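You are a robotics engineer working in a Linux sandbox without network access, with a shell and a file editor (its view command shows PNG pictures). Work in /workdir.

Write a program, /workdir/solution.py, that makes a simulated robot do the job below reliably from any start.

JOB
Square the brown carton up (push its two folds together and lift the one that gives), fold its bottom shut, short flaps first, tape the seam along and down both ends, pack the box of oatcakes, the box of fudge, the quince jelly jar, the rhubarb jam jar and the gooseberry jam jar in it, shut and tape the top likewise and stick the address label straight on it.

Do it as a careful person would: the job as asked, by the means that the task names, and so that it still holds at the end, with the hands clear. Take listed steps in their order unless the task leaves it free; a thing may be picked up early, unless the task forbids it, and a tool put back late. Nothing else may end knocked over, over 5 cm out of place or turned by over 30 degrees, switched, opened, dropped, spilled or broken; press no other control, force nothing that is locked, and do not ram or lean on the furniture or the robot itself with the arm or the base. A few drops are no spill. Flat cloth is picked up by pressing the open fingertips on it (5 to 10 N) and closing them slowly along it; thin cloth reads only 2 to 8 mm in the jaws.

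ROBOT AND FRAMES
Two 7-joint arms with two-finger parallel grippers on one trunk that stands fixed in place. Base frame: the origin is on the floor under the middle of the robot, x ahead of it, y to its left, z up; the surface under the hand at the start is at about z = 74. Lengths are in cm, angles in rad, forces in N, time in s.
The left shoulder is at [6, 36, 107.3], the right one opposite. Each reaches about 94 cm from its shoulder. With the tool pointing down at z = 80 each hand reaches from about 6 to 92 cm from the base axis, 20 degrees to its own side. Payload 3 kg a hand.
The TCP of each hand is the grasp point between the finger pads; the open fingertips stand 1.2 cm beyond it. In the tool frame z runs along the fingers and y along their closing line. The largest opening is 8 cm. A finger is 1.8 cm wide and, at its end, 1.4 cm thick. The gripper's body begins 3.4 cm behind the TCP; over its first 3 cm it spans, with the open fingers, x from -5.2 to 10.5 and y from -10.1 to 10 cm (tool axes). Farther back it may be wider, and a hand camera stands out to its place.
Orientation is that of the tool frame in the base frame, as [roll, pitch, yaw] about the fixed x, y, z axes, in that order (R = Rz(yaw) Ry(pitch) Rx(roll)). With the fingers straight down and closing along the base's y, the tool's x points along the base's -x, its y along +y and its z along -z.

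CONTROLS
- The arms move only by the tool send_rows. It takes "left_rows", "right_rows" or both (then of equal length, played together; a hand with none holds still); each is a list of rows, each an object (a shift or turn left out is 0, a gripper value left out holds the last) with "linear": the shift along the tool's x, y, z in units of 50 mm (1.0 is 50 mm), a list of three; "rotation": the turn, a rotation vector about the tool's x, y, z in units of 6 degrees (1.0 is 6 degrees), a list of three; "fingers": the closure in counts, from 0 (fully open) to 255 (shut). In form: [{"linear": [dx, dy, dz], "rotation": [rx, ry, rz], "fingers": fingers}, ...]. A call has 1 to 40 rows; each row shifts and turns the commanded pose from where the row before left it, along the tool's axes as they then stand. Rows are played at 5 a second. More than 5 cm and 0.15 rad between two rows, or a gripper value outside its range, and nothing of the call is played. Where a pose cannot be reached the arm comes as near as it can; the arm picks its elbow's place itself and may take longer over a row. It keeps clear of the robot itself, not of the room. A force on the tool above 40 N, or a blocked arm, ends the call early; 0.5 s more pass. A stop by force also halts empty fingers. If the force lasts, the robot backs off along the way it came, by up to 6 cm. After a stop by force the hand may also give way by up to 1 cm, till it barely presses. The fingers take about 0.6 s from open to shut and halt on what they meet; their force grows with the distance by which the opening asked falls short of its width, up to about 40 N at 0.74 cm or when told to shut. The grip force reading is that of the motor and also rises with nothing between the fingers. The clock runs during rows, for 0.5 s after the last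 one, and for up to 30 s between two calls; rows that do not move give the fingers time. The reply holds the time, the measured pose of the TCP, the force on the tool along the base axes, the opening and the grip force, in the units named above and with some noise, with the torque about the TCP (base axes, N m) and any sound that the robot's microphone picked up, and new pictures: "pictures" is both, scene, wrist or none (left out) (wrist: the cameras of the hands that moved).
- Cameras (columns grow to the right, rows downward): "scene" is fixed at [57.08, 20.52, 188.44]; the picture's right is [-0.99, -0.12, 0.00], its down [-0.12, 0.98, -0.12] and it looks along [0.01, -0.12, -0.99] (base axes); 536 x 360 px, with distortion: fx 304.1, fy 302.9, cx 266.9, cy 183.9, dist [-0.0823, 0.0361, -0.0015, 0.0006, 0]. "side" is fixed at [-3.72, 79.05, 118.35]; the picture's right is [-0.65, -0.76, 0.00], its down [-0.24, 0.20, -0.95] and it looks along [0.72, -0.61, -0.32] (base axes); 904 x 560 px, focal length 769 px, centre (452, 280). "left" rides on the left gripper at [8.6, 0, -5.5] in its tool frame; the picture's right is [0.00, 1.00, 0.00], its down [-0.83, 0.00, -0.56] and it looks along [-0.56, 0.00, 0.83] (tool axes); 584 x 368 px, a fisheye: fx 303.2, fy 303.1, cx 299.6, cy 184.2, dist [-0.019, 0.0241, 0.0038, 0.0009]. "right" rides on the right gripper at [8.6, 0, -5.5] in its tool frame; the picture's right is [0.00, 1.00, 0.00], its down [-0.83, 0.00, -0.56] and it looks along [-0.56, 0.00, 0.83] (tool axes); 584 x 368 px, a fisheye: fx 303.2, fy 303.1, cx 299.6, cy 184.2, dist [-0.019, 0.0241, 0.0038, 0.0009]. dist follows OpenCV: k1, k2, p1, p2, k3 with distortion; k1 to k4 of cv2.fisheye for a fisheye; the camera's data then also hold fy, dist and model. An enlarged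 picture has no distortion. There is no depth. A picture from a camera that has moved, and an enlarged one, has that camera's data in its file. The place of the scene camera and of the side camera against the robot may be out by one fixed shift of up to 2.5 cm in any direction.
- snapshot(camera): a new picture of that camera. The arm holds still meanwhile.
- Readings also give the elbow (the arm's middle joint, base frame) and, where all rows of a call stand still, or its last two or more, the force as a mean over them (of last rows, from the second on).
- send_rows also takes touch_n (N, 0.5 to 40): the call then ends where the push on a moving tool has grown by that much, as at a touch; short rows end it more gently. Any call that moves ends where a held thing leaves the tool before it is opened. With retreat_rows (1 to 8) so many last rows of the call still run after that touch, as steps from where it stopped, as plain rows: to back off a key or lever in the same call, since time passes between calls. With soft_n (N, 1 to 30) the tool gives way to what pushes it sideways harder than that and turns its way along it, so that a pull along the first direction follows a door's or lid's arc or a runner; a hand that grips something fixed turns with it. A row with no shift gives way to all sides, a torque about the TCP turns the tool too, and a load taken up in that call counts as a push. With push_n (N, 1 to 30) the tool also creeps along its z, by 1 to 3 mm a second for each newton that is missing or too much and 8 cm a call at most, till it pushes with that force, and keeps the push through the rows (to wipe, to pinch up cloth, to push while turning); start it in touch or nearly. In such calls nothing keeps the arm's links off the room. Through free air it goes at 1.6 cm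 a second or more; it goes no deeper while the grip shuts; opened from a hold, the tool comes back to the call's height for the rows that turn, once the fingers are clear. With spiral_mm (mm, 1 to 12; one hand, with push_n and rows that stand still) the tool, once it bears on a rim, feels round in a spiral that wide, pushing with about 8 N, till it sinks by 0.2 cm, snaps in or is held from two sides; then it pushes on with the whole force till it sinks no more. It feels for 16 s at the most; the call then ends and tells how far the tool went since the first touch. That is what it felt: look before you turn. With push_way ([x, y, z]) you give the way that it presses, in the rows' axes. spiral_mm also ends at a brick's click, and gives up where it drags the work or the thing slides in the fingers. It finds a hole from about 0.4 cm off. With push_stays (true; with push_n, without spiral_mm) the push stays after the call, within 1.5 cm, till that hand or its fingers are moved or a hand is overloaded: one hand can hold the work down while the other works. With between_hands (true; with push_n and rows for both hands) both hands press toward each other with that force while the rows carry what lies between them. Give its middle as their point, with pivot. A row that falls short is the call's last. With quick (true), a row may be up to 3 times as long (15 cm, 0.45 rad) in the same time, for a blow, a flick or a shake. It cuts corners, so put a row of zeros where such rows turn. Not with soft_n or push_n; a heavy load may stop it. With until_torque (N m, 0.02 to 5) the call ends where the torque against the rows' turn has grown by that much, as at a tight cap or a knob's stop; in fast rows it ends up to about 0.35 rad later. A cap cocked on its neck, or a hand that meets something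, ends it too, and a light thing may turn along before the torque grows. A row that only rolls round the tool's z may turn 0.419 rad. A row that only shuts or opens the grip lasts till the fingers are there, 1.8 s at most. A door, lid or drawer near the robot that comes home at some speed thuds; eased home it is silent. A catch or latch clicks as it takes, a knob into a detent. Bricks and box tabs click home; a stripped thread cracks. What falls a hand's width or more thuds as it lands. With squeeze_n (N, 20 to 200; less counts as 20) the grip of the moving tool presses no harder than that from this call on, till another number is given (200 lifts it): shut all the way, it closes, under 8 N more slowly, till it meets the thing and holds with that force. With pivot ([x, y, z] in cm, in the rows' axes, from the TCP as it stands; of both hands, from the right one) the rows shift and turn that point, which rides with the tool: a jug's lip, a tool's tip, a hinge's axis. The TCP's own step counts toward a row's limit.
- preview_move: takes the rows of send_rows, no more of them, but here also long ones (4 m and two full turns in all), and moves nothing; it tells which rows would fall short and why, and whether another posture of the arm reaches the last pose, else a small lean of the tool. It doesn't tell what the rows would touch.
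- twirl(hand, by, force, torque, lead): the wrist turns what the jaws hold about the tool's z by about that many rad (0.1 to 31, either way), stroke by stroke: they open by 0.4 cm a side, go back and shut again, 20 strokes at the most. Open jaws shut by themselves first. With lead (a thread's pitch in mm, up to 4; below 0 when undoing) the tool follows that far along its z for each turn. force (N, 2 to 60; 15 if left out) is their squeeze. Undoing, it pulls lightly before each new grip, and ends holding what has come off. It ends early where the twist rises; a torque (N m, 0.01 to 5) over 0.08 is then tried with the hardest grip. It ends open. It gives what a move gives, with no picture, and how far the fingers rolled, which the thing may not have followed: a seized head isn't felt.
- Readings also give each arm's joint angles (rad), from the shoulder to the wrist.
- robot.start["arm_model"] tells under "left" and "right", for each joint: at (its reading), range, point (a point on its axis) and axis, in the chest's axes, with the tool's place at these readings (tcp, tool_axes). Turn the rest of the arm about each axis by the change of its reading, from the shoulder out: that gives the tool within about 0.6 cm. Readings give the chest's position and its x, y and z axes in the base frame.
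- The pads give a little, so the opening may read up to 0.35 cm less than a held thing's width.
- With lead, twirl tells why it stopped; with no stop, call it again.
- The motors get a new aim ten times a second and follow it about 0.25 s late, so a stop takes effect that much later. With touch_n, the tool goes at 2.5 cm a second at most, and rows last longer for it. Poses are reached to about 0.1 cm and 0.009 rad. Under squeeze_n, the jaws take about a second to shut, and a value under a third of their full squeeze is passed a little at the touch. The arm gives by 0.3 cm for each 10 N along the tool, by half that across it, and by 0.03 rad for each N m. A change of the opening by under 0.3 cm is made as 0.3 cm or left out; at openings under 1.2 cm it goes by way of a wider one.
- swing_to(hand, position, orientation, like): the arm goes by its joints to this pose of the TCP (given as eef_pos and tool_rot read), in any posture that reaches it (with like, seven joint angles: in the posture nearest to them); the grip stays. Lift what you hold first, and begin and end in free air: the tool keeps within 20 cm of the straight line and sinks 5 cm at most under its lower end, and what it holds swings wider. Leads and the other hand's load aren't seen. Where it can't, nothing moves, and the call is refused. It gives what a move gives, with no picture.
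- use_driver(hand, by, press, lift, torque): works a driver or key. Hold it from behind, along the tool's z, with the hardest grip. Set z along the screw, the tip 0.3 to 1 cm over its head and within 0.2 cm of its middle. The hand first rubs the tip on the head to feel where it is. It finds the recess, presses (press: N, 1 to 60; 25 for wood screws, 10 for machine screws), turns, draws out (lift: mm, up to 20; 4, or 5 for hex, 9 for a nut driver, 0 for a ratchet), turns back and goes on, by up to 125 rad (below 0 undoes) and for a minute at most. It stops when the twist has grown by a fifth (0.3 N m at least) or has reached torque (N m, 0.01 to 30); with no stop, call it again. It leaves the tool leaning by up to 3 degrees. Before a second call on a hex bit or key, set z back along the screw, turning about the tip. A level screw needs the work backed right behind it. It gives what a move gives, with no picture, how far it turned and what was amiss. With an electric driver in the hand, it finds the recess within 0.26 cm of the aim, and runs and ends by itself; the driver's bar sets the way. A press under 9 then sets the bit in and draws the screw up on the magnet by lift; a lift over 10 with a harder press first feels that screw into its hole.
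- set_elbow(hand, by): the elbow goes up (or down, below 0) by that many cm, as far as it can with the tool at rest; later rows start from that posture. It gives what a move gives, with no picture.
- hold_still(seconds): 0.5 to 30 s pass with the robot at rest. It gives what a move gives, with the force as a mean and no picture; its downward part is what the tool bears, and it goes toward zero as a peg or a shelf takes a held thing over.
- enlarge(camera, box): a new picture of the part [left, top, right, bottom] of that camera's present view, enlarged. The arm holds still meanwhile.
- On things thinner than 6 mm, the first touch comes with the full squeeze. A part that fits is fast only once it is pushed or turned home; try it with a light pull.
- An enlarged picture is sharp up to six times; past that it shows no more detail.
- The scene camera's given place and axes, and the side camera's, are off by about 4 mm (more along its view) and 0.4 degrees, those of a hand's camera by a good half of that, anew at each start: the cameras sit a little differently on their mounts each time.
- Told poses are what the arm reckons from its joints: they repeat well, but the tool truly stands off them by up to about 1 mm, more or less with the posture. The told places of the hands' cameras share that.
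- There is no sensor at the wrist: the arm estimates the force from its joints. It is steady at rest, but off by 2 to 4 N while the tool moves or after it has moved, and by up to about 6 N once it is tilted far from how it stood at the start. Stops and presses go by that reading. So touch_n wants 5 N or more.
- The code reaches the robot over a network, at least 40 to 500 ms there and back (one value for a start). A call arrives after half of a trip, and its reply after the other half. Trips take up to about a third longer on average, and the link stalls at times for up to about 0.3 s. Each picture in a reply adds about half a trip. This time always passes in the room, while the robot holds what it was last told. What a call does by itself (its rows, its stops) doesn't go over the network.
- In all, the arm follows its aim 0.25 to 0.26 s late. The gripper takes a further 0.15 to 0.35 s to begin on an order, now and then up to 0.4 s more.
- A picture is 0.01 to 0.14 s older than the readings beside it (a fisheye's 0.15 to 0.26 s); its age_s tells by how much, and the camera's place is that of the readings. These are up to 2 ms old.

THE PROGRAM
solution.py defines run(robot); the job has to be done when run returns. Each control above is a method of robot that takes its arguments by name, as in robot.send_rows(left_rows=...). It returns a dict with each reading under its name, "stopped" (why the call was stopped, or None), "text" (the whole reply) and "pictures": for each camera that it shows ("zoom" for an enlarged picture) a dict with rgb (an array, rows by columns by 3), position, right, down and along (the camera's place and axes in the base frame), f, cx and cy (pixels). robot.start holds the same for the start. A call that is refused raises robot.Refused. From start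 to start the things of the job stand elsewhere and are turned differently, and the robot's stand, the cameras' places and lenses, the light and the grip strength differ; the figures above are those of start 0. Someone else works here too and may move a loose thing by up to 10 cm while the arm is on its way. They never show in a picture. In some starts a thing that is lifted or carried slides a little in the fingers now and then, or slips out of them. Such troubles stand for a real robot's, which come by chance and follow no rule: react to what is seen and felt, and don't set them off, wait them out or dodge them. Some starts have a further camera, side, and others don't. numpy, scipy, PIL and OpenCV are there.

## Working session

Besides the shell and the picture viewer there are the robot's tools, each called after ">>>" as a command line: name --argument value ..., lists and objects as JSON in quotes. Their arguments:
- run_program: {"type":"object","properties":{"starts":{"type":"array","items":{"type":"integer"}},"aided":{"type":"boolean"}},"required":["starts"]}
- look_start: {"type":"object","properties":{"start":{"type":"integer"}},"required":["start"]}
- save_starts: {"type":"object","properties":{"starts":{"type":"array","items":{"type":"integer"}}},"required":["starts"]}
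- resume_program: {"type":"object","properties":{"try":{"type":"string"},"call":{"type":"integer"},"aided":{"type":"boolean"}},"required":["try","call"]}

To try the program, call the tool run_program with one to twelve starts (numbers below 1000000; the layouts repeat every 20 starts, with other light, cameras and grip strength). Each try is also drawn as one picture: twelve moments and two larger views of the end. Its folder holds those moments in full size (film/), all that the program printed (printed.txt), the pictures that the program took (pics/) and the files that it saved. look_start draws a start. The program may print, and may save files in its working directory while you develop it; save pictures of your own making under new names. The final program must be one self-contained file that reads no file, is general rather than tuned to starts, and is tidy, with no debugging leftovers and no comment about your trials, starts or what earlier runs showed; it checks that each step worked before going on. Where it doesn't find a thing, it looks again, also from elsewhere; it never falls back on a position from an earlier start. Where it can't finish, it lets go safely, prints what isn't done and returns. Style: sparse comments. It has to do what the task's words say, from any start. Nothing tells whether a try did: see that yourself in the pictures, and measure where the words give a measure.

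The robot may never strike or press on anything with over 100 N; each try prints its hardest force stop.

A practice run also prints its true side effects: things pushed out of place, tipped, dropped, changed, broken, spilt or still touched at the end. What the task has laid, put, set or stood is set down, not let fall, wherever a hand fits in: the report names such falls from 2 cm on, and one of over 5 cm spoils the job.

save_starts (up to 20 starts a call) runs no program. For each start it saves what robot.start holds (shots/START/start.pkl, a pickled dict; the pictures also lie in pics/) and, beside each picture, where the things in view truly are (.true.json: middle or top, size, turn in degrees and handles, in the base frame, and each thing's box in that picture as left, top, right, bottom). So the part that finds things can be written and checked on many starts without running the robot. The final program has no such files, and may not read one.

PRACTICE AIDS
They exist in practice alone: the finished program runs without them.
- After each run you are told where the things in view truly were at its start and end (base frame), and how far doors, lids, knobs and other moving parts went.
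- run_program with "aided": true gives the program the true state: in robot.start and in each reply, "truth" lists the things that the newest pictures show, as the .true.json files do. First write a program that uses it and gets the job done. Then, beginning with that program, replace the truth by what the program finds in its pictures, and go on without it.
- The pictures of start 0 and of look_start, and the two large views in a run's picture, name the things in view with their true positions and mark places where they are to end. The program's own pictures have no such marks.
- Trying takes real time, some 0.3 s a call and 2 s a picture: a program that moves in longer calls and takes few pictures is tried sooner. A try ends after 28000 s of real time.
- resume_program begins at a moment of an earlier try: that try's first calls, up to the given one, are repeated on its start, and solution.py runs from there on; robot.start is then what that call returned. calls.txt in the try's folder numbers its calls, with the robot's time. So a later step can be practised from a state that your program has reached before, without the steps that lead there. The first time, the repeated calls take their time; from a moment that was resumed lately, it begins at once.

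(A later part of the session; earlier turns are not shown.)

>>> run_program --starts '[120,132,130]' --aided true

```text
start 120: the program ran to its end; ended at 90 s after 41 calls; force stops 0; side effects: none; picture: runs/085_start120/film.png
truly, at the start (base frame, cm): brown carton middle [63.1, 11.4, 74.2], turned -83.0 degrees; box of oatcakes middle [69.7, 50.8, 77.4], turned -41.0 degrees; brown carton inside top [58.9, 10.9, 81.3], turned -83.0 degrees; box of fudge middle [69.3, 39.6, 77.1], turned -41.0 degrees; quince jelly jar middle [55.1, 37.6, 77.5], turned -41.0 degrees; rhubarb jam jar middle [62.6, 32.5, 77.5], turned -41.0 degrees; gooseberry jam jar middle [61.0, 44.4, 77.5], turned -41.0 degrees; address label middle [59.2, -40.1, 81.5], turned -104.0 degrees; brown carton back bottom flap middle [56.6, -3.5, 75.1], turned to 0.0 degrees (shut 90.0, open 0.0); brown carton right bottom flap middle [57.4, -6.5, 74.4], turned to -0.0 degrees (shut 90.0, open 0.0); brown carton front bottom flap middle [54.8, 10.3, 74.2], turned to 0.0 degrees (shut 90.0, open 0.0); preserves tray middle [64.7, 41.9, 74.5], turned -41.0 degrees; brown carton left bottom flap middle [54.8, 13.4, 74.8], turned to 0.0 degrees (shut 90.0, open 0.0); brown carton back wall middle [64.9, -2.4, 75.1], turned to 178.0 degrees (shut 90.0, open 0.0); brown carton right wall middle [65.3, -5.5, 74.4], turned to 2.0 degrees (shut 90.0, open 0.0); brown carton left wall middle [62.7, 14.4, 74.8], turned to 2.0 degrees (shut 90.0, open 0.0)
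truly, at the end (base frame, cm): box of oatcakes middle [69.7, 50.8, 77.4], turned -41.0 degrees; brown carton inside top [55.1, 9.6, 81.3], turned -117.0 degrees; box of fudge middle [69.3, 39.6, 77.1], turned -41.0 degrees; quince jelly jar middle [55.1, 37.6, 77.5], turned -41.0 degrees; rhubarb jam jar middle [62.6, 32.5, 77.5], turned -41.0 degrees; gooseberry jam jar middle [61.0, 44.4, 77.5], turned -41.0 degrees; address label middle [59.2, -40.1, 81.5], turned -104.0 degrees; brown carton back wall middle [57.3, 4.8, 88.2], turned to 103.7 degrees (shut 90.0, open 0.0); brown carton back bottom flap middle [49.9, 8.6, 88.1], turned to 0.5 degrees (shut 90.0, open 0.0); brown carton back top flap middle [64.8, 0.9, 88.2], turned to 0.0 degrees (shut 90.0, open 0.0); brown carton right wall middle [53.5, -2.8, 81.1], turned to 76.3 degrees (shut 90.0, open 0.0); brown carton left wall middle [62.7, 15.3, 81.2], turned to 76.3 degrees (shut 90.0, open 0.0); brown carton left bottom flap middle [55.6, 18.9, 81.2], turned to 0.4 degrees (shut 90.0, open 0.0); brown carton right bottom flap middle [46.3, 0.8, 81.1], turned to -0.1 degrees (shut 90.0, open 0.0); brown carton right top flap middle [60.6, -6.5, 81.1], turned to -0.0 degrees (shut 90.0, open 0.0); brown carton left top flap middle [69.8, 11.7, 81.2], turned to 0.0 degrees (shut 90.0, open 0.0)
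truly, parts that move: brown carton back bottom flap turns from 90 (shut) to 0 (open) degrees: 0 at the start, 0 to 0.5 on the way, 0.5 at the end; brown carton right bottom flap turns from 90 (shut) to 0 (open) degrees: -0 at the start, -0.1 to -0 on the way, -0.1 at the end; brown carton front bottom flap turns from 90 (shut) to 0 (open) degrees: 0 at the start, 0 to 0.1 on the way, 0.1 at the end; brown carton left bottom flap turns from 90 (shut) to 0 (open) degrees: 0 at the start, 0 to 0.4 on the way, 0.4 at the end; brown carton back wall turns from 90 (shut) to 0 (open) degrees: 178 at the start, 45.5 to 178 on the way, 103.7 at the end; brown carton right wall turns from 90 (shut) to 0 (open) degrees: 2 at the start, 2 to 134.5 on the way, 76.3 at the end; brown carton left wall turns from 90 (shut) to 0 (open) degrees: 2 at the start, 2 to 134.5 on the way, 76.3 at the end; brown carton left top flap turns from 90 (shut) to 0 (open) degrees: 0 at the start, 0 to 0 on the way, 0 at the end

start 132: the program ran to its end; ended at 109 s after 61 calls; force stops 1, the hardest at 43 N; side effects: none; picture: runs/085_start132/film.png
truly, at the start (base frame, cm): brown carton middle [46.3, 13.9, 74.2], turned -74.0 degrees; box of oatcakes middle [61.1, 41.3, 77.4], turned -119.0 degrees; brown carton inside top [42.2, 12.7, 81.3], turned -74.0 degrees; box of fudge middle [50.0, 39.6, 77.1], turned -119.0 degrees; quince jelly jar middle [45.3, 53.1, 77.5], turned -119.0 degrees; rhubarb jam jar middle [41.8, 44.8, 77.5], turned -119.0 degrees; gooseberry jam jar middle [53.2, 48.7, 77.5], turned -119.0 degrees; address label middle [51.2, -42.0, 81.5], turned -73.0 degrees; brown carton back wall middle [50.2, 0.5, 75.1], turned to 178.0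 degrees (shut 90.0, open 0.0); brown carton back bottom flap middle [42.1, -1.9, 75.1], turned to 0.0 degrees (shut 90.0, open 0.0); brown carton right wall middle [51.0, -2.4, 74.4], turned to 2.0 degrees (shut 90.0, open 0.0); brown carton back top flap middle [58.2, 2.8, 75.1], turned to 0.0 degrees (shut 90.0, open 0.0); brown carton right bottom flap middle [43.3, -4.6, 74.4], turned to -0.0 degrees (shut 90.0, open 0.0); brown carton right top flap middle [58.7, -0.2, 74.4], turned to -0.0 degrees (shut 90.0, open 0.0); brown carton left wall middle [45.4, 16.8, 74.8], turned to 2.0 degrees (shut 90.0, open 0.0); brown carton front bottom flap middle [38.2, 11.6, 74.2], turned to 0.0 degrees (shut 90.0, open 0.0)
truly, at the end (base frame, cm): box of oatcakes middle [61.1, 41.3, 77.4], turned -119.0 degrees; brown carton inside top [37.0, 7.0, 81.3], turned -95.0 degrees; box of fudge middle [50.0, 39.6, 77.1], turned -119.0 degrees; quince jelly jar middle [45.3, 53.1, 77.5], turned -119.0 degrees; rhubarb jam jar middle [41.8, 44.8, 77.5], turned -119.0 degrees; gooseberry jam jar middle [53.2, 48.7, 77.5], turned -119.0 degrees; address label middle [51.2, -42.0, 81.5], turned -73.0 degrees; brown carton back wall middle [40.9, 3.4, 88.2], turned to 103.4 degrees (shut 90.0, open 0.0); brown carton back top flap middle [49.2, 2.6, 88.1], turned to 0.3 degrees (shut 90.0, open 0.0); brown carton back bottom flap middle [32.5, 4.2, 88.1], turned to 0.6 degrees (shut 90.0, open 0.0); brown carton right wall middle [40.1, -5.1, 81.1], turned to 76.6 degrees (shut 90.0, open 0.0); brown carton left wall middle [42.0, 15.1, 81.2], turned to 76.6 degrees (shut 90.0, open 0.0); brown carton right bottom flap middle [32.1, -4.4, 81.1], turned to -0.1 degrees (shut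 90.0, open 0.0); brown carton right top flap middle [48.0, -5.9, 81.1], turned to -0.0 degrees (shut 90.0, open 0.0); brown carton left bottom flap middle [34.0, 15.9, 81.2], turned to 0.4 degrees (shut 90.0, open 0.0); brown carton left top flap middle [49.9, 14.4, 81.2], turned to 0.2 degrees (shut 90.0, open 0.0)
truly, parts that move: brown carton back wall turns from 90 (shut) to 0 (open) degrees: 178 at the start, 45 to 178 on the way, 103.4 at the end; brown carton back bottom flap turns from 90 (shut) to 0 (open) degrees: 0 at the start, 0 to 0.6 on the way, 0.6 at the end; brown carton right wall turns from 90 (shut) to 0 (open) degrees: 2 at the start, 2 to 135 on the way, 76.6 at the end; brown carton back top flap turns from 90 (shut) to 0 (open) degrees: 0 at the start, 0 to 0.3 on the way, 0.3 at the end; brown carton right bottom flap turns from 90 (shut) to 0 (open) degrees: -0 at the start, -0.2 to -0 on the way, -0.1 at the end; brown carton right top flap turns from 90 (shut) to 0 (open) degrees: -0 at the start, -0 to -0 on the way, -0 at the end; brown carton left wall turns from 90 (shut) to 0 (open) degrees: 2 at the start, 2 to 135 on the way, 76.6 at the end; brown carton front bottom flap turns from 90 (shut) to 0 (open) degrees: 0 at the start, -0.1 to 0.1 on the way, 0.1 at the end

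start 130: the program ran to its end; ended at 79 s after 41 calls; force stops 0; side effects: none; picture: runs/085_start130/film.png
truly, at the start (base frame, cm): brown carton middle [50.5, -1.3, 74.2], turned -94.0 degrees; box of oatcakes middle [65.4, 41.2, 77.4], turned -73.0 degrees; brown carton inside top [46.3, -1.0, 81.3], turned -94.0 degrees; box of fudge middle [59.1, 31.9, 77.1], turned -73.0 degrees; quince jelly jar middle [46.0, 37.8, 77.5], turned -73.0 degrees; rhubarb jam jar middle [49.7, 29.5, 77.5], turned -73.0 degrees; gooseberry jam jar middle [54.6, 40.5, 77.5], turned -73.0 degrees; address label middle [55.2, -48.4, 81.5], turned -92.0 degrees; brown carton back wall middle [49.5, -15.2, 75.1], turned to 178.0 degrees (shut 90.0, open 0.0); brown carton back top flap middle [57.8, -15.8, 75.1], turned to 0.0 degrees (shut 90.0, open 0.0); brown carton back bottom flap middle [41.1, -14.6, 75.1], turned to 0.0 degrees (shut 90.0, open 0.0); brown carton right bottom flap middle [41.3, -17.7, 74.4], turned to -0.0 degrees (shut 90.0, open 0.0); brown carton left wall middle [50.7, 1.7, 74.8], turned to 2.0 degrees (shut 90.0, open 0.0); brown carton front top flap middle [58.8, -1.9, 74.2], turned to 0.0 degrees (shut 90.0, open 0.0); brown carton front bottom flap middle [42.1, -0.7, 74.2], turned to 0.0 degrees (shut 90.0, open 0.0); preserves tray middle [56.4, 36.4, 74.5], turned -73.0 degrees
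truly, at the end (base frame, cm): brown carton middle [51.6, 0.3, 74.2], turned -103.0 degrees; box of oatcakes middle [65.4, 41.2, 77.4], turned -73.0 degrees; brown carton inside top [47.5, 1.2, 81.3], turned -103.0 degrees; box of fudge middle [59.1, 31.9, 77.1], turned -73.0 degrees; quince jelly jar middle [46.0, 37.8, 77.5], turned -73.0 degrees; rhubarb jam jar middle [49.7, 29.5, 77.5], turned -73.0 degrees; gooseberry jam jar middle [54.6, 40.5, 77.5], turned -73.0 degrees; address label middle [55.2, -48.4, 81.5], turned -92.0 degrees; brown carton back wall middle [50.8, -3.0, 88.1], turned to 104.0 degrees (shut 90.0, open 0.0); brown carton back bottom flap middle [42.7, -1.1, 88.1], turned to 0.1 degrees (shut 90.0, open 0.0); brown carton back top flap middle [59.0, -4.9, 88.1], turned to 0.0 degrees (shut 90.0, open 0.0); brown carton left wall middle [53.5, 8.6, 81.2], turned to 76.0 degrees (shut 90.0, open 0.0); brown carton right wall middle [49.0, -11.3, 81.1], turned to 76.0 degrees (shut 90.0, open 0.0); brown carton left top flap middle [61.3, 6.8, 81.2], turned to 0.1 degrees (shut 90.0, open 0.0); brown carton left bottom flap middle [45.7, 10.3, 81.2], turned to 0.4 degrees (shut 90.0, open 0.0); brown carton right bottom flap middle [41.2, -9.5, 81.1], turned to -0.0 degrees (shut 90.0, open 0.0)
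truly, parts that move: brown carton back wall turns from 90 (shut) to 0 (open) degrees: 178 at the start, 45.1 to 178 on the way, 104 at the end; brown carton back top flap turns from 90 (shut) to 0 (open) degrees: 0 at the start, 0 to 0 on the way, 0 at the end; brown carton back bottom flap turns from 90 (shut) to 0 (open) degrees: 0 at the start, 0 to 0.1 on the way, 0.1 at the end; brown carton right bottom flap turns from 90 (shut) to 0 (open) degrees: -0 at the start, -0 to -0 on the way, -0 at the end; brown carton left wall turns from 90 (shut) to 0 (open) degrees: 2 at the start, 2 to 134.9 on the way, 76 at the end; brown carton front top flap turns from 90 (shut) to 0 (open) degrees: 0 at the start, 0 to 0.1 on the way, 0 at the end; brown carton front bottom flap turns from 90 (shut) to 0 (open) degrees: 0 at the start, 0 to 0.1 on the way, 0.1 at the end; brown carton left bottom flap turns from 90 (shut) to 0 (open) degrees: 0 at the start, 0 to 0.4 on the way, 0.4 at the end
```

```bash
cd /workdir; ls runs | tail -8; wc -l src/*.py
```

```text
084_start131
084_start132
084_start134
084_start135
084_start138
085_start120
085_start130
085_start132
  259 src/core.py
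 1101 src/job.py
  430 src/sight.py
 1790 total
```

```bash
cd /workdir; grep -n "def " src/job.py
```

```text
23:def rectangle(x0, x1, y0, y1):
29:def headroom(points, axes, skyline):
36:    def __init__(self, robot):
49:    def along(self):
53:    def left(self):
56:    def at(self, x, y, z):
59:    def out(self, hand):
62:    def ready(self, *hands, side=13.0, height=114.0, tilt=12.0):
68:    def aside(self, hand, side=24):
71:    def both(self, pose, values, **options):
74:    def release(self, hand, opening):
78:    def lower_and_release(self, hand):
84:    def holds(self, hand):
87:    def let_go(self):
104:    def persist(self, step, tries=7):
115:    def look(self, *hands, fingers=False):
127:    def survey(self):
130:        def lookout(hand, x, y):
160:    def calibrate(self):
173:    def place_carton(self, values):
176:    def fit_carton(self, views, shape, forms, spreads, wide):
185:    def see(self, *states, hands=tuple(SIDE)):
201:    def lying(self):
204:    def standing(self, level, *forms):
206:        def shape(corner, *flaps):
210:    def see_flaps(self, level, *forms, hands=tuple(SIDE)):
216:    def room_to_square(self):
239:    def slide_flat(self, target):
242:        def press(hand, share, height):
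252:    def push_folds(self):
257:        def finger(hand, y, z, tilt):
260:        def push(hand, angle, clear=0, rise=0):
276:    def square_up(self):
290:    def work_spot(self):
299:    def pinch_flap(self):
305:    def tip_up(self):
310:        def hold(middle, heading, pitch, back=0, opening=None):
328:    def carry_to_spot(self, level):
335:        def hold(share, height, opening=None):
351:    def in_place(self, slack):
354:    def realign(self, level):
356:        def squeeze(hand, share, gap, height=0):
367:    def stand_bottom_up(self):
381:    def flap_axes(out, angle):
385:    def edge_press(self, hinge, out, angle, tilt, depth, axes=None, opening=4.2):
395:    def face_push(self, hinge, out, angle, tilt):
399:    def crease_short_flap(self, level, end, start):
404:        def press(angle, depth):
412:    def fold_long_flaps(self, level, start):
417:        def fold(hand, angles):
423:        def begin(hand, last):
435:        def pin(x, y, height, heading, tilt=45, roll=0):
454:    def hold_seam(self, level):
456:        def pin(height):
461:    def pin(self, point, heading, tilt, opening, roll=0):
465:    def shut(self, level):
496:    def check_shut(self, level):
505:    def gun_grip(pose, height=0.0, opening=None):
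508:    def gun_axes(self, lean):
512:    def holding(self, roller, axes, hold=None):
517:    def gun_arc(self, pose, first, last):
529:    def see_hold(self):
537:    def take_gun(self):
559:    def return_gun(self):
570:    def skyline(self, level):
579:    def clear_axes(self, points, choices, skyline, least=0.2):
583:        def reached(axes):
590:    def drag_gun(self, origin, gun, skyline):
616:    def rehang_gun(self, origin, gun, skyline):
652:        def lay(angle, pitch):
663:    def locate_gun(self, level):
685:    def fetch_gun(self, level):
697:    def tape(self, level):
702:        def gun(x, z, lean, y=0):
705:        def near_end(z, give):
709:        def steady(height):
712:        def press(pose, give, most):
722:        def withdraw():
766:    def taped(self, level):
772:        def past_end(hand, height):
783:    def seal(self, level):
797:    def lay_down(self):
799:        def squeeze(hand, pitch, gap, height):
811:    def stand_upright(self):
814:        def hold(middle, pitch, back=0, opening=None):
830:    def turn_over(self):
849:    def splay(self):
851:        def push(hand, angle, clear=0, rise=0):
859:    def inside(self, item):
862:    def search(self, item):
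877:    def pick(self, item, final, pitch, offset):
881:        def hand(height, opening=None, crosswise=False):
917:    def stand_up(self, jar):
948:    def set_down(self, pose):
954:    def put_in(self, item, x, y, heading, pitch=0.0, offset=0.0):
958:        def hand(y, z, opening=None):
990:    def pack(self):
1009:    def pinch(point, along, pitch, opening=None):
1014:    def take_label(self):
1026:        def hand(x, z, opening=None, pitch=57):
1043:    def lay_label(self):
1047:        def hand(angle, pitch, back=0, opening=None):
1060:    def press_label(self):
1070:    def label_carton(self):
1084:    def steps(self):
1092:def run(robot):
```

```bash
cd /workdir; sed -n 1,380p src/job.py
```

```text
# Points of the hand, in the tool frame.
TIP = vec(0, 0, 1.2)
BLOCK = vec(-5.25, 0, -4.6)
FINGER = 0.9
HAND = join(block((-1.2, -5.5, -3.4), (1.2, 5.5, 1.2)), block((-5.3, -10.2, -12), (3.3, 10.2, -3.4)),
            block((3, -2.5, -10), (11.5, 2.5, -5)), drum(6, -28, -12))
HAND_POINTS = np.array([(x, y, z) for x0, x1, width, z in ((0, 0, 4.4, 0.6), (-3, 3, 10.2, -3.4), (-5.3, -5.3, 3, -4.6), (6, 11.5, 2.5, -5),
                                                          (-4, 4, 10.2, -9), (-6, 6, 6, -15), (-6, 6, 6, -22))
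                        for x in np.linspace(x0, x1, 3) for y in np.linspace(-width, width, 9)])

# Height of the long flaps' hinges when the carton stands bottom up, and upright.
BOTTOM_UP, UPRIGHT = 90.7, 83.8

# The tape gun's grip and roller, about the middle of its roll on the table.
GUN_GRIP = vec(-7.7, -2.6, 4.25)
GUN_ROLLER = vec(10.45, -6.1, 2.9)
GUN_NOSE = drum(1.3, 0, 5.4, *GUN_ROLLER[:2])[0]
HANDLE_END = vec(-17.3, -2.7, 2.9)
GUN_BODY = np.r_[drum(5.4, 0, 5.4)[0], GUN_NOSE, np.linspace((-19, -2.7, 2.9), (-6, -2.7, 2.9), 6)]
FEEDER = block((-5.7, -6, 0), (8.5, 6, 0))


def rectangle(x0, x1, y0, y1):
    """Points along its sides."""
    return np.array([(x, y, 0) for x in np.linspace(x0, x1, int((x1 - x0) / 2) + 2)
                     for y in np.linspace(y0, y1, int((y1 - y0) / 2) + 2) if x in (x0, x1) or y in (y0, y1)])


def headroom(points, axes, skyline):
    """How high the hand stays above everything with its TCP at the points."""
    hand = np.array(points)[:, None] + HAND_POINTS @ axes.T
    return (hand[..., 2] - lookup(skyline, hand)).min()


class Job:
    def __init__(self, robot):
        self.arms = Arms(robot)
        self.cast, self.mount = {}, {h: np.zeros(3) for h in SIDE}
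        self.edge = self.tray = self.to_any = self.to_tall = self.to_roll = None
        self.centre, self.heading, self.corner, self.spot = np.zeros(3), 0.0, 2.0, None
        self.items = the_items()
        self.gun = self.gun_home = self.gripped = self.hold = self.taping = self.label = None
        self.put_back, self.creased = {}, set()
        self.gun_away = self.laid = self.label_held = self.label_laid = False

    # The carton's frame: x along the seam away from the robot, y to the left, z as in the base.

    @property
    def along(self):
        return way(self.heading)

    @property
    def left(self):
        return way(self.heading + 90)

    def at(self, x, y, z):
        return self.centre + self.along * x + self.left * y + Z * z

    def out(self, hand):
        return self.left * SIDE[hand]

    def ready(self, *hands, side=13.0, height=114.0, tilt=12.0):
        """Rise, and take up a fresh posture from which the camera sees the carton."""
        self.arms.rise(*hands)
        for hand in hands:
            self.arms.swing(hand, (self.at(0, side * SIDE[hand], height), leaning(self.out(hand), tilt)))

    def aside(self, hand, side=24):
        self.arms.go(hand, (self.at(0, side * SIDE[hand], 112), leaning(self.out(hand), 20), None))

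    def both(self, pose, values, **options):
        return self.arms.move({h: [pose(h, *np.atleast_1d(v)) for v in values] for h in SIDE}, **options)

    def release(self, hand, opening):
        self.put_back.pop(hand, None)
        self.arms.grip(hand, opening)

    def lower_and_release(self, hand):
        arms = self.arms
        arms.go(hand, arms.shifted(hand, X * max(self.edge + 8 - arms.aim[hand][0][0], 0)), step=2)
        arms.go(hand, arms.shifted(hand, Z * (TABLE + 2 - arms.aim[hand][0][2])), step=1.0, touch_n=7)
        self.release(hand, arms.width(hand) + 2.5)

    def holds(self, hand):
        return hand in self.put_back and self.arms.note(self.arms.robot.hold_still(seconds=2))[hand + "_width"] > 0.12

    def let_go(self):
        """Set down what the hands hold and take them up out of the way."""
        arms = self.arms
        for hand in ("right", "left"):
            with suppress(Trouble):
                if self.holds(hand):
                    self.put_back[hand]()
            with suppress(Trouble):
                if self.holds(hand):
                    self.lower_and_release(hand)
            self.put_back.pop(hand, None)
            with suppress(Trouble):
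                if arms.aim[hand][0][2] < 104:
                    arms.go(hand, arms.shifted(hand, -arms.aim[hand][1][:, 2] * 5), step=2.5)
            with suppress(Trouble):
                arms.rise(hand)

    def persist(self, step, tries=7):
        """Each step starts by looking, so it can be tried again from whatever state it left."""
        for _ in range(tries - 1):
            try:
                return step()
            except Trouble:
                self.let_go()
        return step()

    # Looking.

    def look(self, *hands, fingers=False):
        views = []
        for hand in hands:
            picture = dict(self.arms.robot.snapshot(camera=hand)["pictures"][hand])
            picture["position"] = vec(*picture["position"]) + self.arms.pose(hand)[1] @ self.mount[hand]
            if hand not in self.cast:
                self.cast[hand] = table_cast(picture)
            views.append(View(picture, self.cast[hand], fingers))
            position, axes = self.arms.pose("left" if hand == "right" else "right")
            views[-1].hide(HAND @ axes.T + position)
        return views

    def survey(self):
        arms = self.arms

        def lookout(hand, x, y):
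            return vec(x, y * SIDE[hand], 118), leaning(-X, -15), OPEN
        arms.move({h: [arms.shifted(h, Z * 8 - X * 2, OPEN)] for h in SIDE})
        for hand in ("right", "left"):
            arms.swing(hand, lookout(hand, 42, 24))
        self.edge = table_edge(self.look(*SIDE))
        for x, y in ((19, 24), (14, 34), (25, 18)):
            arms.move({h: [lookout(h, self.edge + x, y)] for h in SIDE})
            views = self.look(*SIDE)
            on_table = (MAP[..., 0] > self.edge) & (MAP[..., 0] < self.edge + 55)
            flat = find_flat(views, on_table)
            if flat is None:
                continue
            left = MAP[..., 1] > flat.values[1]
            gun, label = find_gun(views[1:], on_table & ~left), find_label(views[1:], on_table & ~left)
            items = [item.find(views[:1], on_table & left) for item in self.items]
            if gun and label and all(items):
                break
        else:
            raise Trouble("not all things were found")
        self.place_carton(flat.values)
        self.gun, self.gun_home, self.label = gun.values, gun.values, label.values
        for item, found in zip(self.items, items):
            item.pose = found.values[:3]
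        self.tray = np.mean([item.pose for item in self.items], 0) * (1, 1, 0)
        taken, tall = occupied(views, self.edge, flat.shape(*flat.values))
        tall |= footprint(join(posed(FEEDER, *self.label), *[posed(i.shape(2.4), *i.pose) for i in self.items]))
        self.to_any, self.to_tall = distances(taken | tall), distances(tall)
        self.to_roll = distances(tall | footprint(posed(drum(5.4, 0, 0), *self.gun)))

    def calibrate(self):
        """Two looks from opposite sides show how far each hand's camera sits off its told place."""
        jar = min((i for i in self.items if not i.length), key=lambda i: i.pose[0])
        things = {"left": (jar.pose, 60, jar.find), "right": (self.gun, 175, find_gun)}
        seen = {h: [] for h in SIDE}
        for turn in (0, 180):
            for hand, (pose, heading, find) in things.items():
                self.arms.swing(hand, (vec(*pose[:2], 104), leaning(way(heading + turn))))
                seen[hand].append(find(self.look(hand), within(pose, 4)))
        for hand, (first, second) in seen.items():
            if first and second and np.linalg.norm((second.values - first.values)[:2]) < 1.8:
                self.mount[hand] = leaning(way(things[hand][1])).T @ vec(*(second.values - first.values)[:2] / 2, 0)

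    def place_carton(self, values):
        self.centre, self.heading = vec(*values[:2], 0), values[2]

    def fit_carton(self, views, shape, forms, spreads, wide):
        shifts = np.arange(-12, 13, 3) if wide else [0]
        turns = range(-75, 91, 15) if wide else [0]
        guesses = [(self.centre[0] + dx, self.centre[1] + dy, self.heading + turn, *form)
                   for dx in shifts for dy in shifts for turn in turns for form in forms]
        return Fit(views, View.card, lambda x, y, heading, *form: posed(shape(*form), x, y, heading),
                   guesses, (1, 1, 4, *spreads), (0, 10, 5, 2) if wide else (10, 5, 2),
                   vec(0, 0, 0, *[2 / s ** 1.3 for s in spreads]))

    def see(self, *states, hands=tuple(SIDE)):
        """Find the carton. A state is a shape, likely values of it and their spreads; the best one and its values are returned."""
        views = self.look(*hands)
        for wide, again in ((False, False), (True, False), (True, True)):
            if again:
                back = {h: [self.arms.shifted(h, 0)] for h in hands}
                self.arms.move({h: [self.arms.shifted(h, Z * 8 + self.out(h) * 6)] for h in hands})
                views = self.look(*hands)
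                self.arms.move(back)
            fits = [self.fit_carton(views, *state, wide) for state in states]
            best = max(fits, key=lambda fit: fit.merit)
            if best.around < (0.45 if best.bare < 0.02 else 0.12) and best.bare < 0.08:
                self.place_carton(best.values)
                return fits.index(best), best.values[3:]
        raise Trouble("the carton is not as it should be")

    def lying(self):
        return lying_shape, [[self.corner]], [4]

    def standing(self, level, *forms):
        """A form gives the angles of the upper flaps: short and long, or far, left, near and right."""
        def shape(corner, *flaps):
            return carton_shape(corner, flaps, STRAIGHT if level == BOTTOM_UP else CLOSED) + Z * (level - 4.8)
        return shape, [(self.corner, *np.resize(form, 4)) for form in forms], [4, 12, 8, 12, 8]

    def see_flaps(self, level, *forms, hands=tuple(SIDE)):
        self.corner, *flaps = self.see(self.standing(level, *forms), hands=hands)[1]
        return flaps

    # Squaring up.

    def room_to_square(self):
        """The nearest pose of the flat carton that leaves room for both hands beside its folds."""
        carton = rectangle(-11.8, 11.8, -17, 17)
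        parts = [(self.to_any, np.r_[carton, rectangle(-4, 4, -19.5, 19.5)]),
                 (self.to_tall, np.r_[rectangle(-12, 12, 17, 25), rectangle(-2.5, 2.5, 17, 32)]),
                 (self.to_roll, np.r_[rectangle(-10.4, 10.4, -22, -17), rectangle(-2.5, 2.5, -30, -17)])]
        shifts = np.array([(x, y, 0) for x in range(-20, 9) for y in range(-15, 16)], float)
        spots = self.centre + shifts
        plans = []
        for heading in [*range(-30, 6, 5), min(max(self.heading, -30), 5)]:
            turn = heading - self.heading
            room = [lookup(layer, spots[:, None] + posed(points, 0, 0, heading)).min(1) for layer, points in parts]
            room += [lookup(self.to_any, self.centre + shifts[:, None] * t + posed(carton, 0, 0, self.heading + turn * t)).min(1) + 1.5
                     for t in (0.3, 0.65)]
            room.append(spots[:, 0] + posed(rectangle(-4.8, 4.8, -3, 17), 0, 0, heading)[:, 0].min() - self.edge - 1)
            # The right wrist has to stay away from both shoulders.
            room.append(np.linalg.norm(spots - way(heading + 90) * 21.5 - (6, -36, 0), axis=1) - 26)
            room.append(np.linalg.norm(spots + rot(Z, heading) @ (-35.8, 4.7, 0) - (6, 36, 0), axis=1) - 21)
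            reach = np.maximum(np.abs(spots[:, 0] - 7 * sin(heading) - 50) - 12, 0)
            merit = np.minimum(np.min(room, 0), 2.4) - 0.2 * reach - 0.02 * np.linalg.norm(shifts, axis=1) - 0.01 * abs(heading + 5)
            plans.append((merit.max(), *spots[merit.argmax(), :2], heading))
        return vec(*max(plans)[1:])

    def slide_flat(self, target):
        start = vec(*self.centre[:2], self.heading)

        def press(hand, share, height):
            pose = start + (target - start) * share
            out = way(pose[2] + 90 * SIDE[hand])
            return placed(vec(*pose[:2], TABLE + 1.1 - 0.13 * SIDE[hand] + height) + out * 7, leaning(out), TIP, OPEN)
        self.both(press, [(0, 12), (0, 1)])
        self.both(press, [(0, -0.25)], step=0.5)
        self.both(press, [(t, -0.25) for t in np.linspace(0, 1, 7)], step=0.8, turn=0.05)
        self.both(press, [(1, 1), (1, 12)])
        self.place_carton(target)

    def push_folds(self):
        """The left fold is held while the right one is pushed towards it and lifted, and then bent over to stay."""
        arms = self.arms
        base = self.centre + self.left * 7 * cos(self.corner)

        def finger(hand, y, z, tilt):
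            return placed(base + self.left * y + Z * (TABLE + z), leaning(self.out(hand), tilt), TIP - X * FINGER, 4.9)

        def push(hand, angle, clear=0, rise=0):
            if hand == "left":
                return finger(hand, 10 + clear - np.interp(angle, [8, 30, 70], [0.7, 0.5, 0.2]),
                              np.interp(angle, [15, 60], [0.3, 0.9]) + rise, np.interp(angle, [15, 60], [7, 28]))
            radius = 14 - np.interp(angle, [8, 30, 71, 85, 90, 120], [0.7, 0.5, 0.5, 0.9, 0.8, 0.1])
            return finger(hand, -10 - radius * cos(angle) - clear, np.interp(angle, [90, 120], [0.38, 0.58]) + radius * sin(angle) + rise, 7)
        start = self.corner if self.corner > 12 else 1
        self.both(push, [(start, -3, 13), (start, 2, 4), (start, 2, 1.5)])
        self.both(push, [(start, 2, 0), (start, 0, 0)], step=0.4)
        self.both(push, np.linspace(start, 85, 13)[1:], step=0.6)
        arms.go("left", push("left", 85, 1.2, 0.2), finger("left", 12, 12, 25), finger("left", 25, 22, 15), step=2)
        arms.go("right", *[push("right", a) for a in (94, 102, 110, 120, 130, 135)], step=0.7)
        arms.go("right", *[push("right", a, 0, 0.2) for a in (125, 110, 100)], push("right", 100, 0, 8), step=1.0)
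        self.corner = 83
        self.centre = base - self.left * 7 * cos(self.corner)

    def square_up(self):
        for _ in range(6):
            flat = self.corner < 20
            self.ready(*SIDE, **(dict(side=11, height=108, tilt=-5) if flat else {}))
            self.corner, = self.see((lying_shape, [[self.corner], [2], [45], [83]], [4]))[1]
            if self.corner > 72:
                return
            target = self.room_to_square()
            if self.corner < 12 and np.abs((target - (*self.centre[:2], self.heading)) * (1, 1, 0.3)).max() > 1.2:
                self.slide_flat(target)
            else:
                self.push_folds()
        raise Trouble("the carton does not open")

    def work_spot(self):
        spots = np.array([(x, y, 0) for x in np.arange(self.edge + 11.5, self.edge + 25, 0.5) for y in range(-10, 20)])
        parts = [(self.to_any, rectangle(-11, 15, -9, 9)), (self.to_roll, rectangle(-10, 9, -18.5, 18.5))]
        room = [lookup(layer, spots[:, None] + points).min(1) for layer, points in parts]
        # Within the left arm's reach, and not too near for the right arm to tape the near end.
        x, y, _ = spots.T
        room += [81 - np.hypot(x + 4, y - 34), np.hypot(x - 33.3, y + 14) - 23.5, x - 44]
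        return spots[np.argmax(-np.exp(-np.array(room) / 1.5).sum(0) - 0.002 * np.abs(x - 55))]

    def pinch_flap(self):
        if not 0.15 < self.arms.grip("right", SHUT) < 0.6:
            self.arms.grip("right", 4.2)
            raise Trouble("the flap was missed")
        self.put_back["right"] = lambda: self.lower_and_release("right")

    def tip_up(self):
        """Lift the lying carton by a bottom flap and stand it on its top flaps."""
        arms = self.arms
        grip = vec(-9.3, -7 * cos(self.corner), 7 * sin(self.corner) + 0.17)

        def hold(middle, heading, pitch, back=0, opening=None):
            turn = rot(Z, heading) @ rot(Y, pitch)
            return middle + turn @ (grip - X * back), turn @ frame(X, -Y), opening
        middle, heading, spot = self.at(0, 0, TABLE + 0.35 + 7 * sin(self.corner)), self.heading, self.spot
        self.aside("left", 30)
        arms.swing("right", hold(middle + Z * 18, heading, 35, 5))
        arms.go("right", hold(middle + Z * 8, heading, 0, 5.5, 4.2), hold(middle, heading, 0, 5.5, 4.2))
        arms.go("right", hold(middle, heading, 0, 0, 4.2), step=1.5)
        self.pinch_flap()
        high = middle + Z * 8
        arms.go("right", hold(high, heading, 0), step=2)
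        arms.go("right", *[hold(high + (spot + Z * 89.5 - high) * t, heading, 90 * t) for t in np.linspace(0, 1, 13)[1:]],
                *[hold(spot + Z * 89.5, h, 90) for h in np.linspace(heading, -90, 9)[1:]], hold(spot + Z * 87, -90, 90), step=2)
        arms.go("right", hold(spot + Z * 85.85, -90, 90), step=0.5)
        self.release("right", 4.2)
        arms.go("right", arms.shifted("right", Z * 8))
        self.centre, self.heading = spot, 0.0

    def carry_to_spot(self, level):
        """Move the standing carton by its right long flap. True if that was needed."""
        arms = self.arms
        if np.linalg.norm(self.centre - self.spot) < 2.5 and abs(self.heading) < 7:
            return False
        grip = vec(-7 * cos(self.corner), -7 * sin(self.corner) - 0.17, level + 4.8)

        def hold(share, height, opening=None):
            heading = self.heading * (1 - share)
            middle = self.centre + (self.spot - self.centre) * share
            return middle + rot(Z, heading) @ grip + Z * height, leaning(-way(heading)), opening
        self.aside("left", 30)
        arms.swing("right", hold(0, 14))
        arms.go("right", hold(0, 5, 4.2))
        arms.go("right", hold(0, 0, 4.2), step=1.5)
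        self.pinch_flap()
        arms.go("right", *[hold(share, 2) for share in np.linspace(0, 1, 9)], step=1.5)
        arms.go("right", hold(1, 0), step=0.5)
        self.release("right", 4.2)
        arms.go("right", hold(1, 8))
        self.centre, self.heading = self.spot, 0.0
        return True

    def in_place(self, slack):
        return np.linalg.norm(self.centre - self.spot) < 3.5 * slack and abs(self.heading - 1.5) < 7.5 * slack

    def realign(self, level):
        """Slide the carton back to its spot between the hands' bodies."""
        def squeeze(hand, share, gap, height=0):
            out = way(self.heading * (1 - share) + 90 * SIDE[hand])
            middle = self.centre + (self.spot - self.centre) * share + Z * (max(level - 4.5, 82.6) + height)
            return placed(middle + out * (7.35 + gap), leaning(out, 12), BLOCK, SHUT)
        self.ready(*SIDE)
        self.both(squeeze, [(0, 3, 22), (0, 1.5, 0)])
        self.both(squeeze, [(0, -0.6)], step=0.5)
        self.both(squeeze, [(share, -0.6) for share in np.linspace(0, 1, 9)], step=1.0, turn=0.06)
        self.both(squeeze, [(1, 1.5), (1, 3, 22)], step=2)
        self.centre, self.heading = self.spot, 0.0

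    def stand_bottom_up(self):
        self.spot = self.work_spot()
        for _ in range(4):
            self.ready(*SIDE)
            stands, (self.corner, *_) = self.see(self.lying(), self.standing(BOTTOM_UP, (0, 0)))
            if not stands:
                self.tip_up()
            elif not self.carry_to_spot(BOTTOM_UP):
                return
        raise Trouble("the carton does not stay on end")

    # Flaps. An angle is 0 when the flap stands in line with its wall and 90 when it is shut.

    @staticmethod
```

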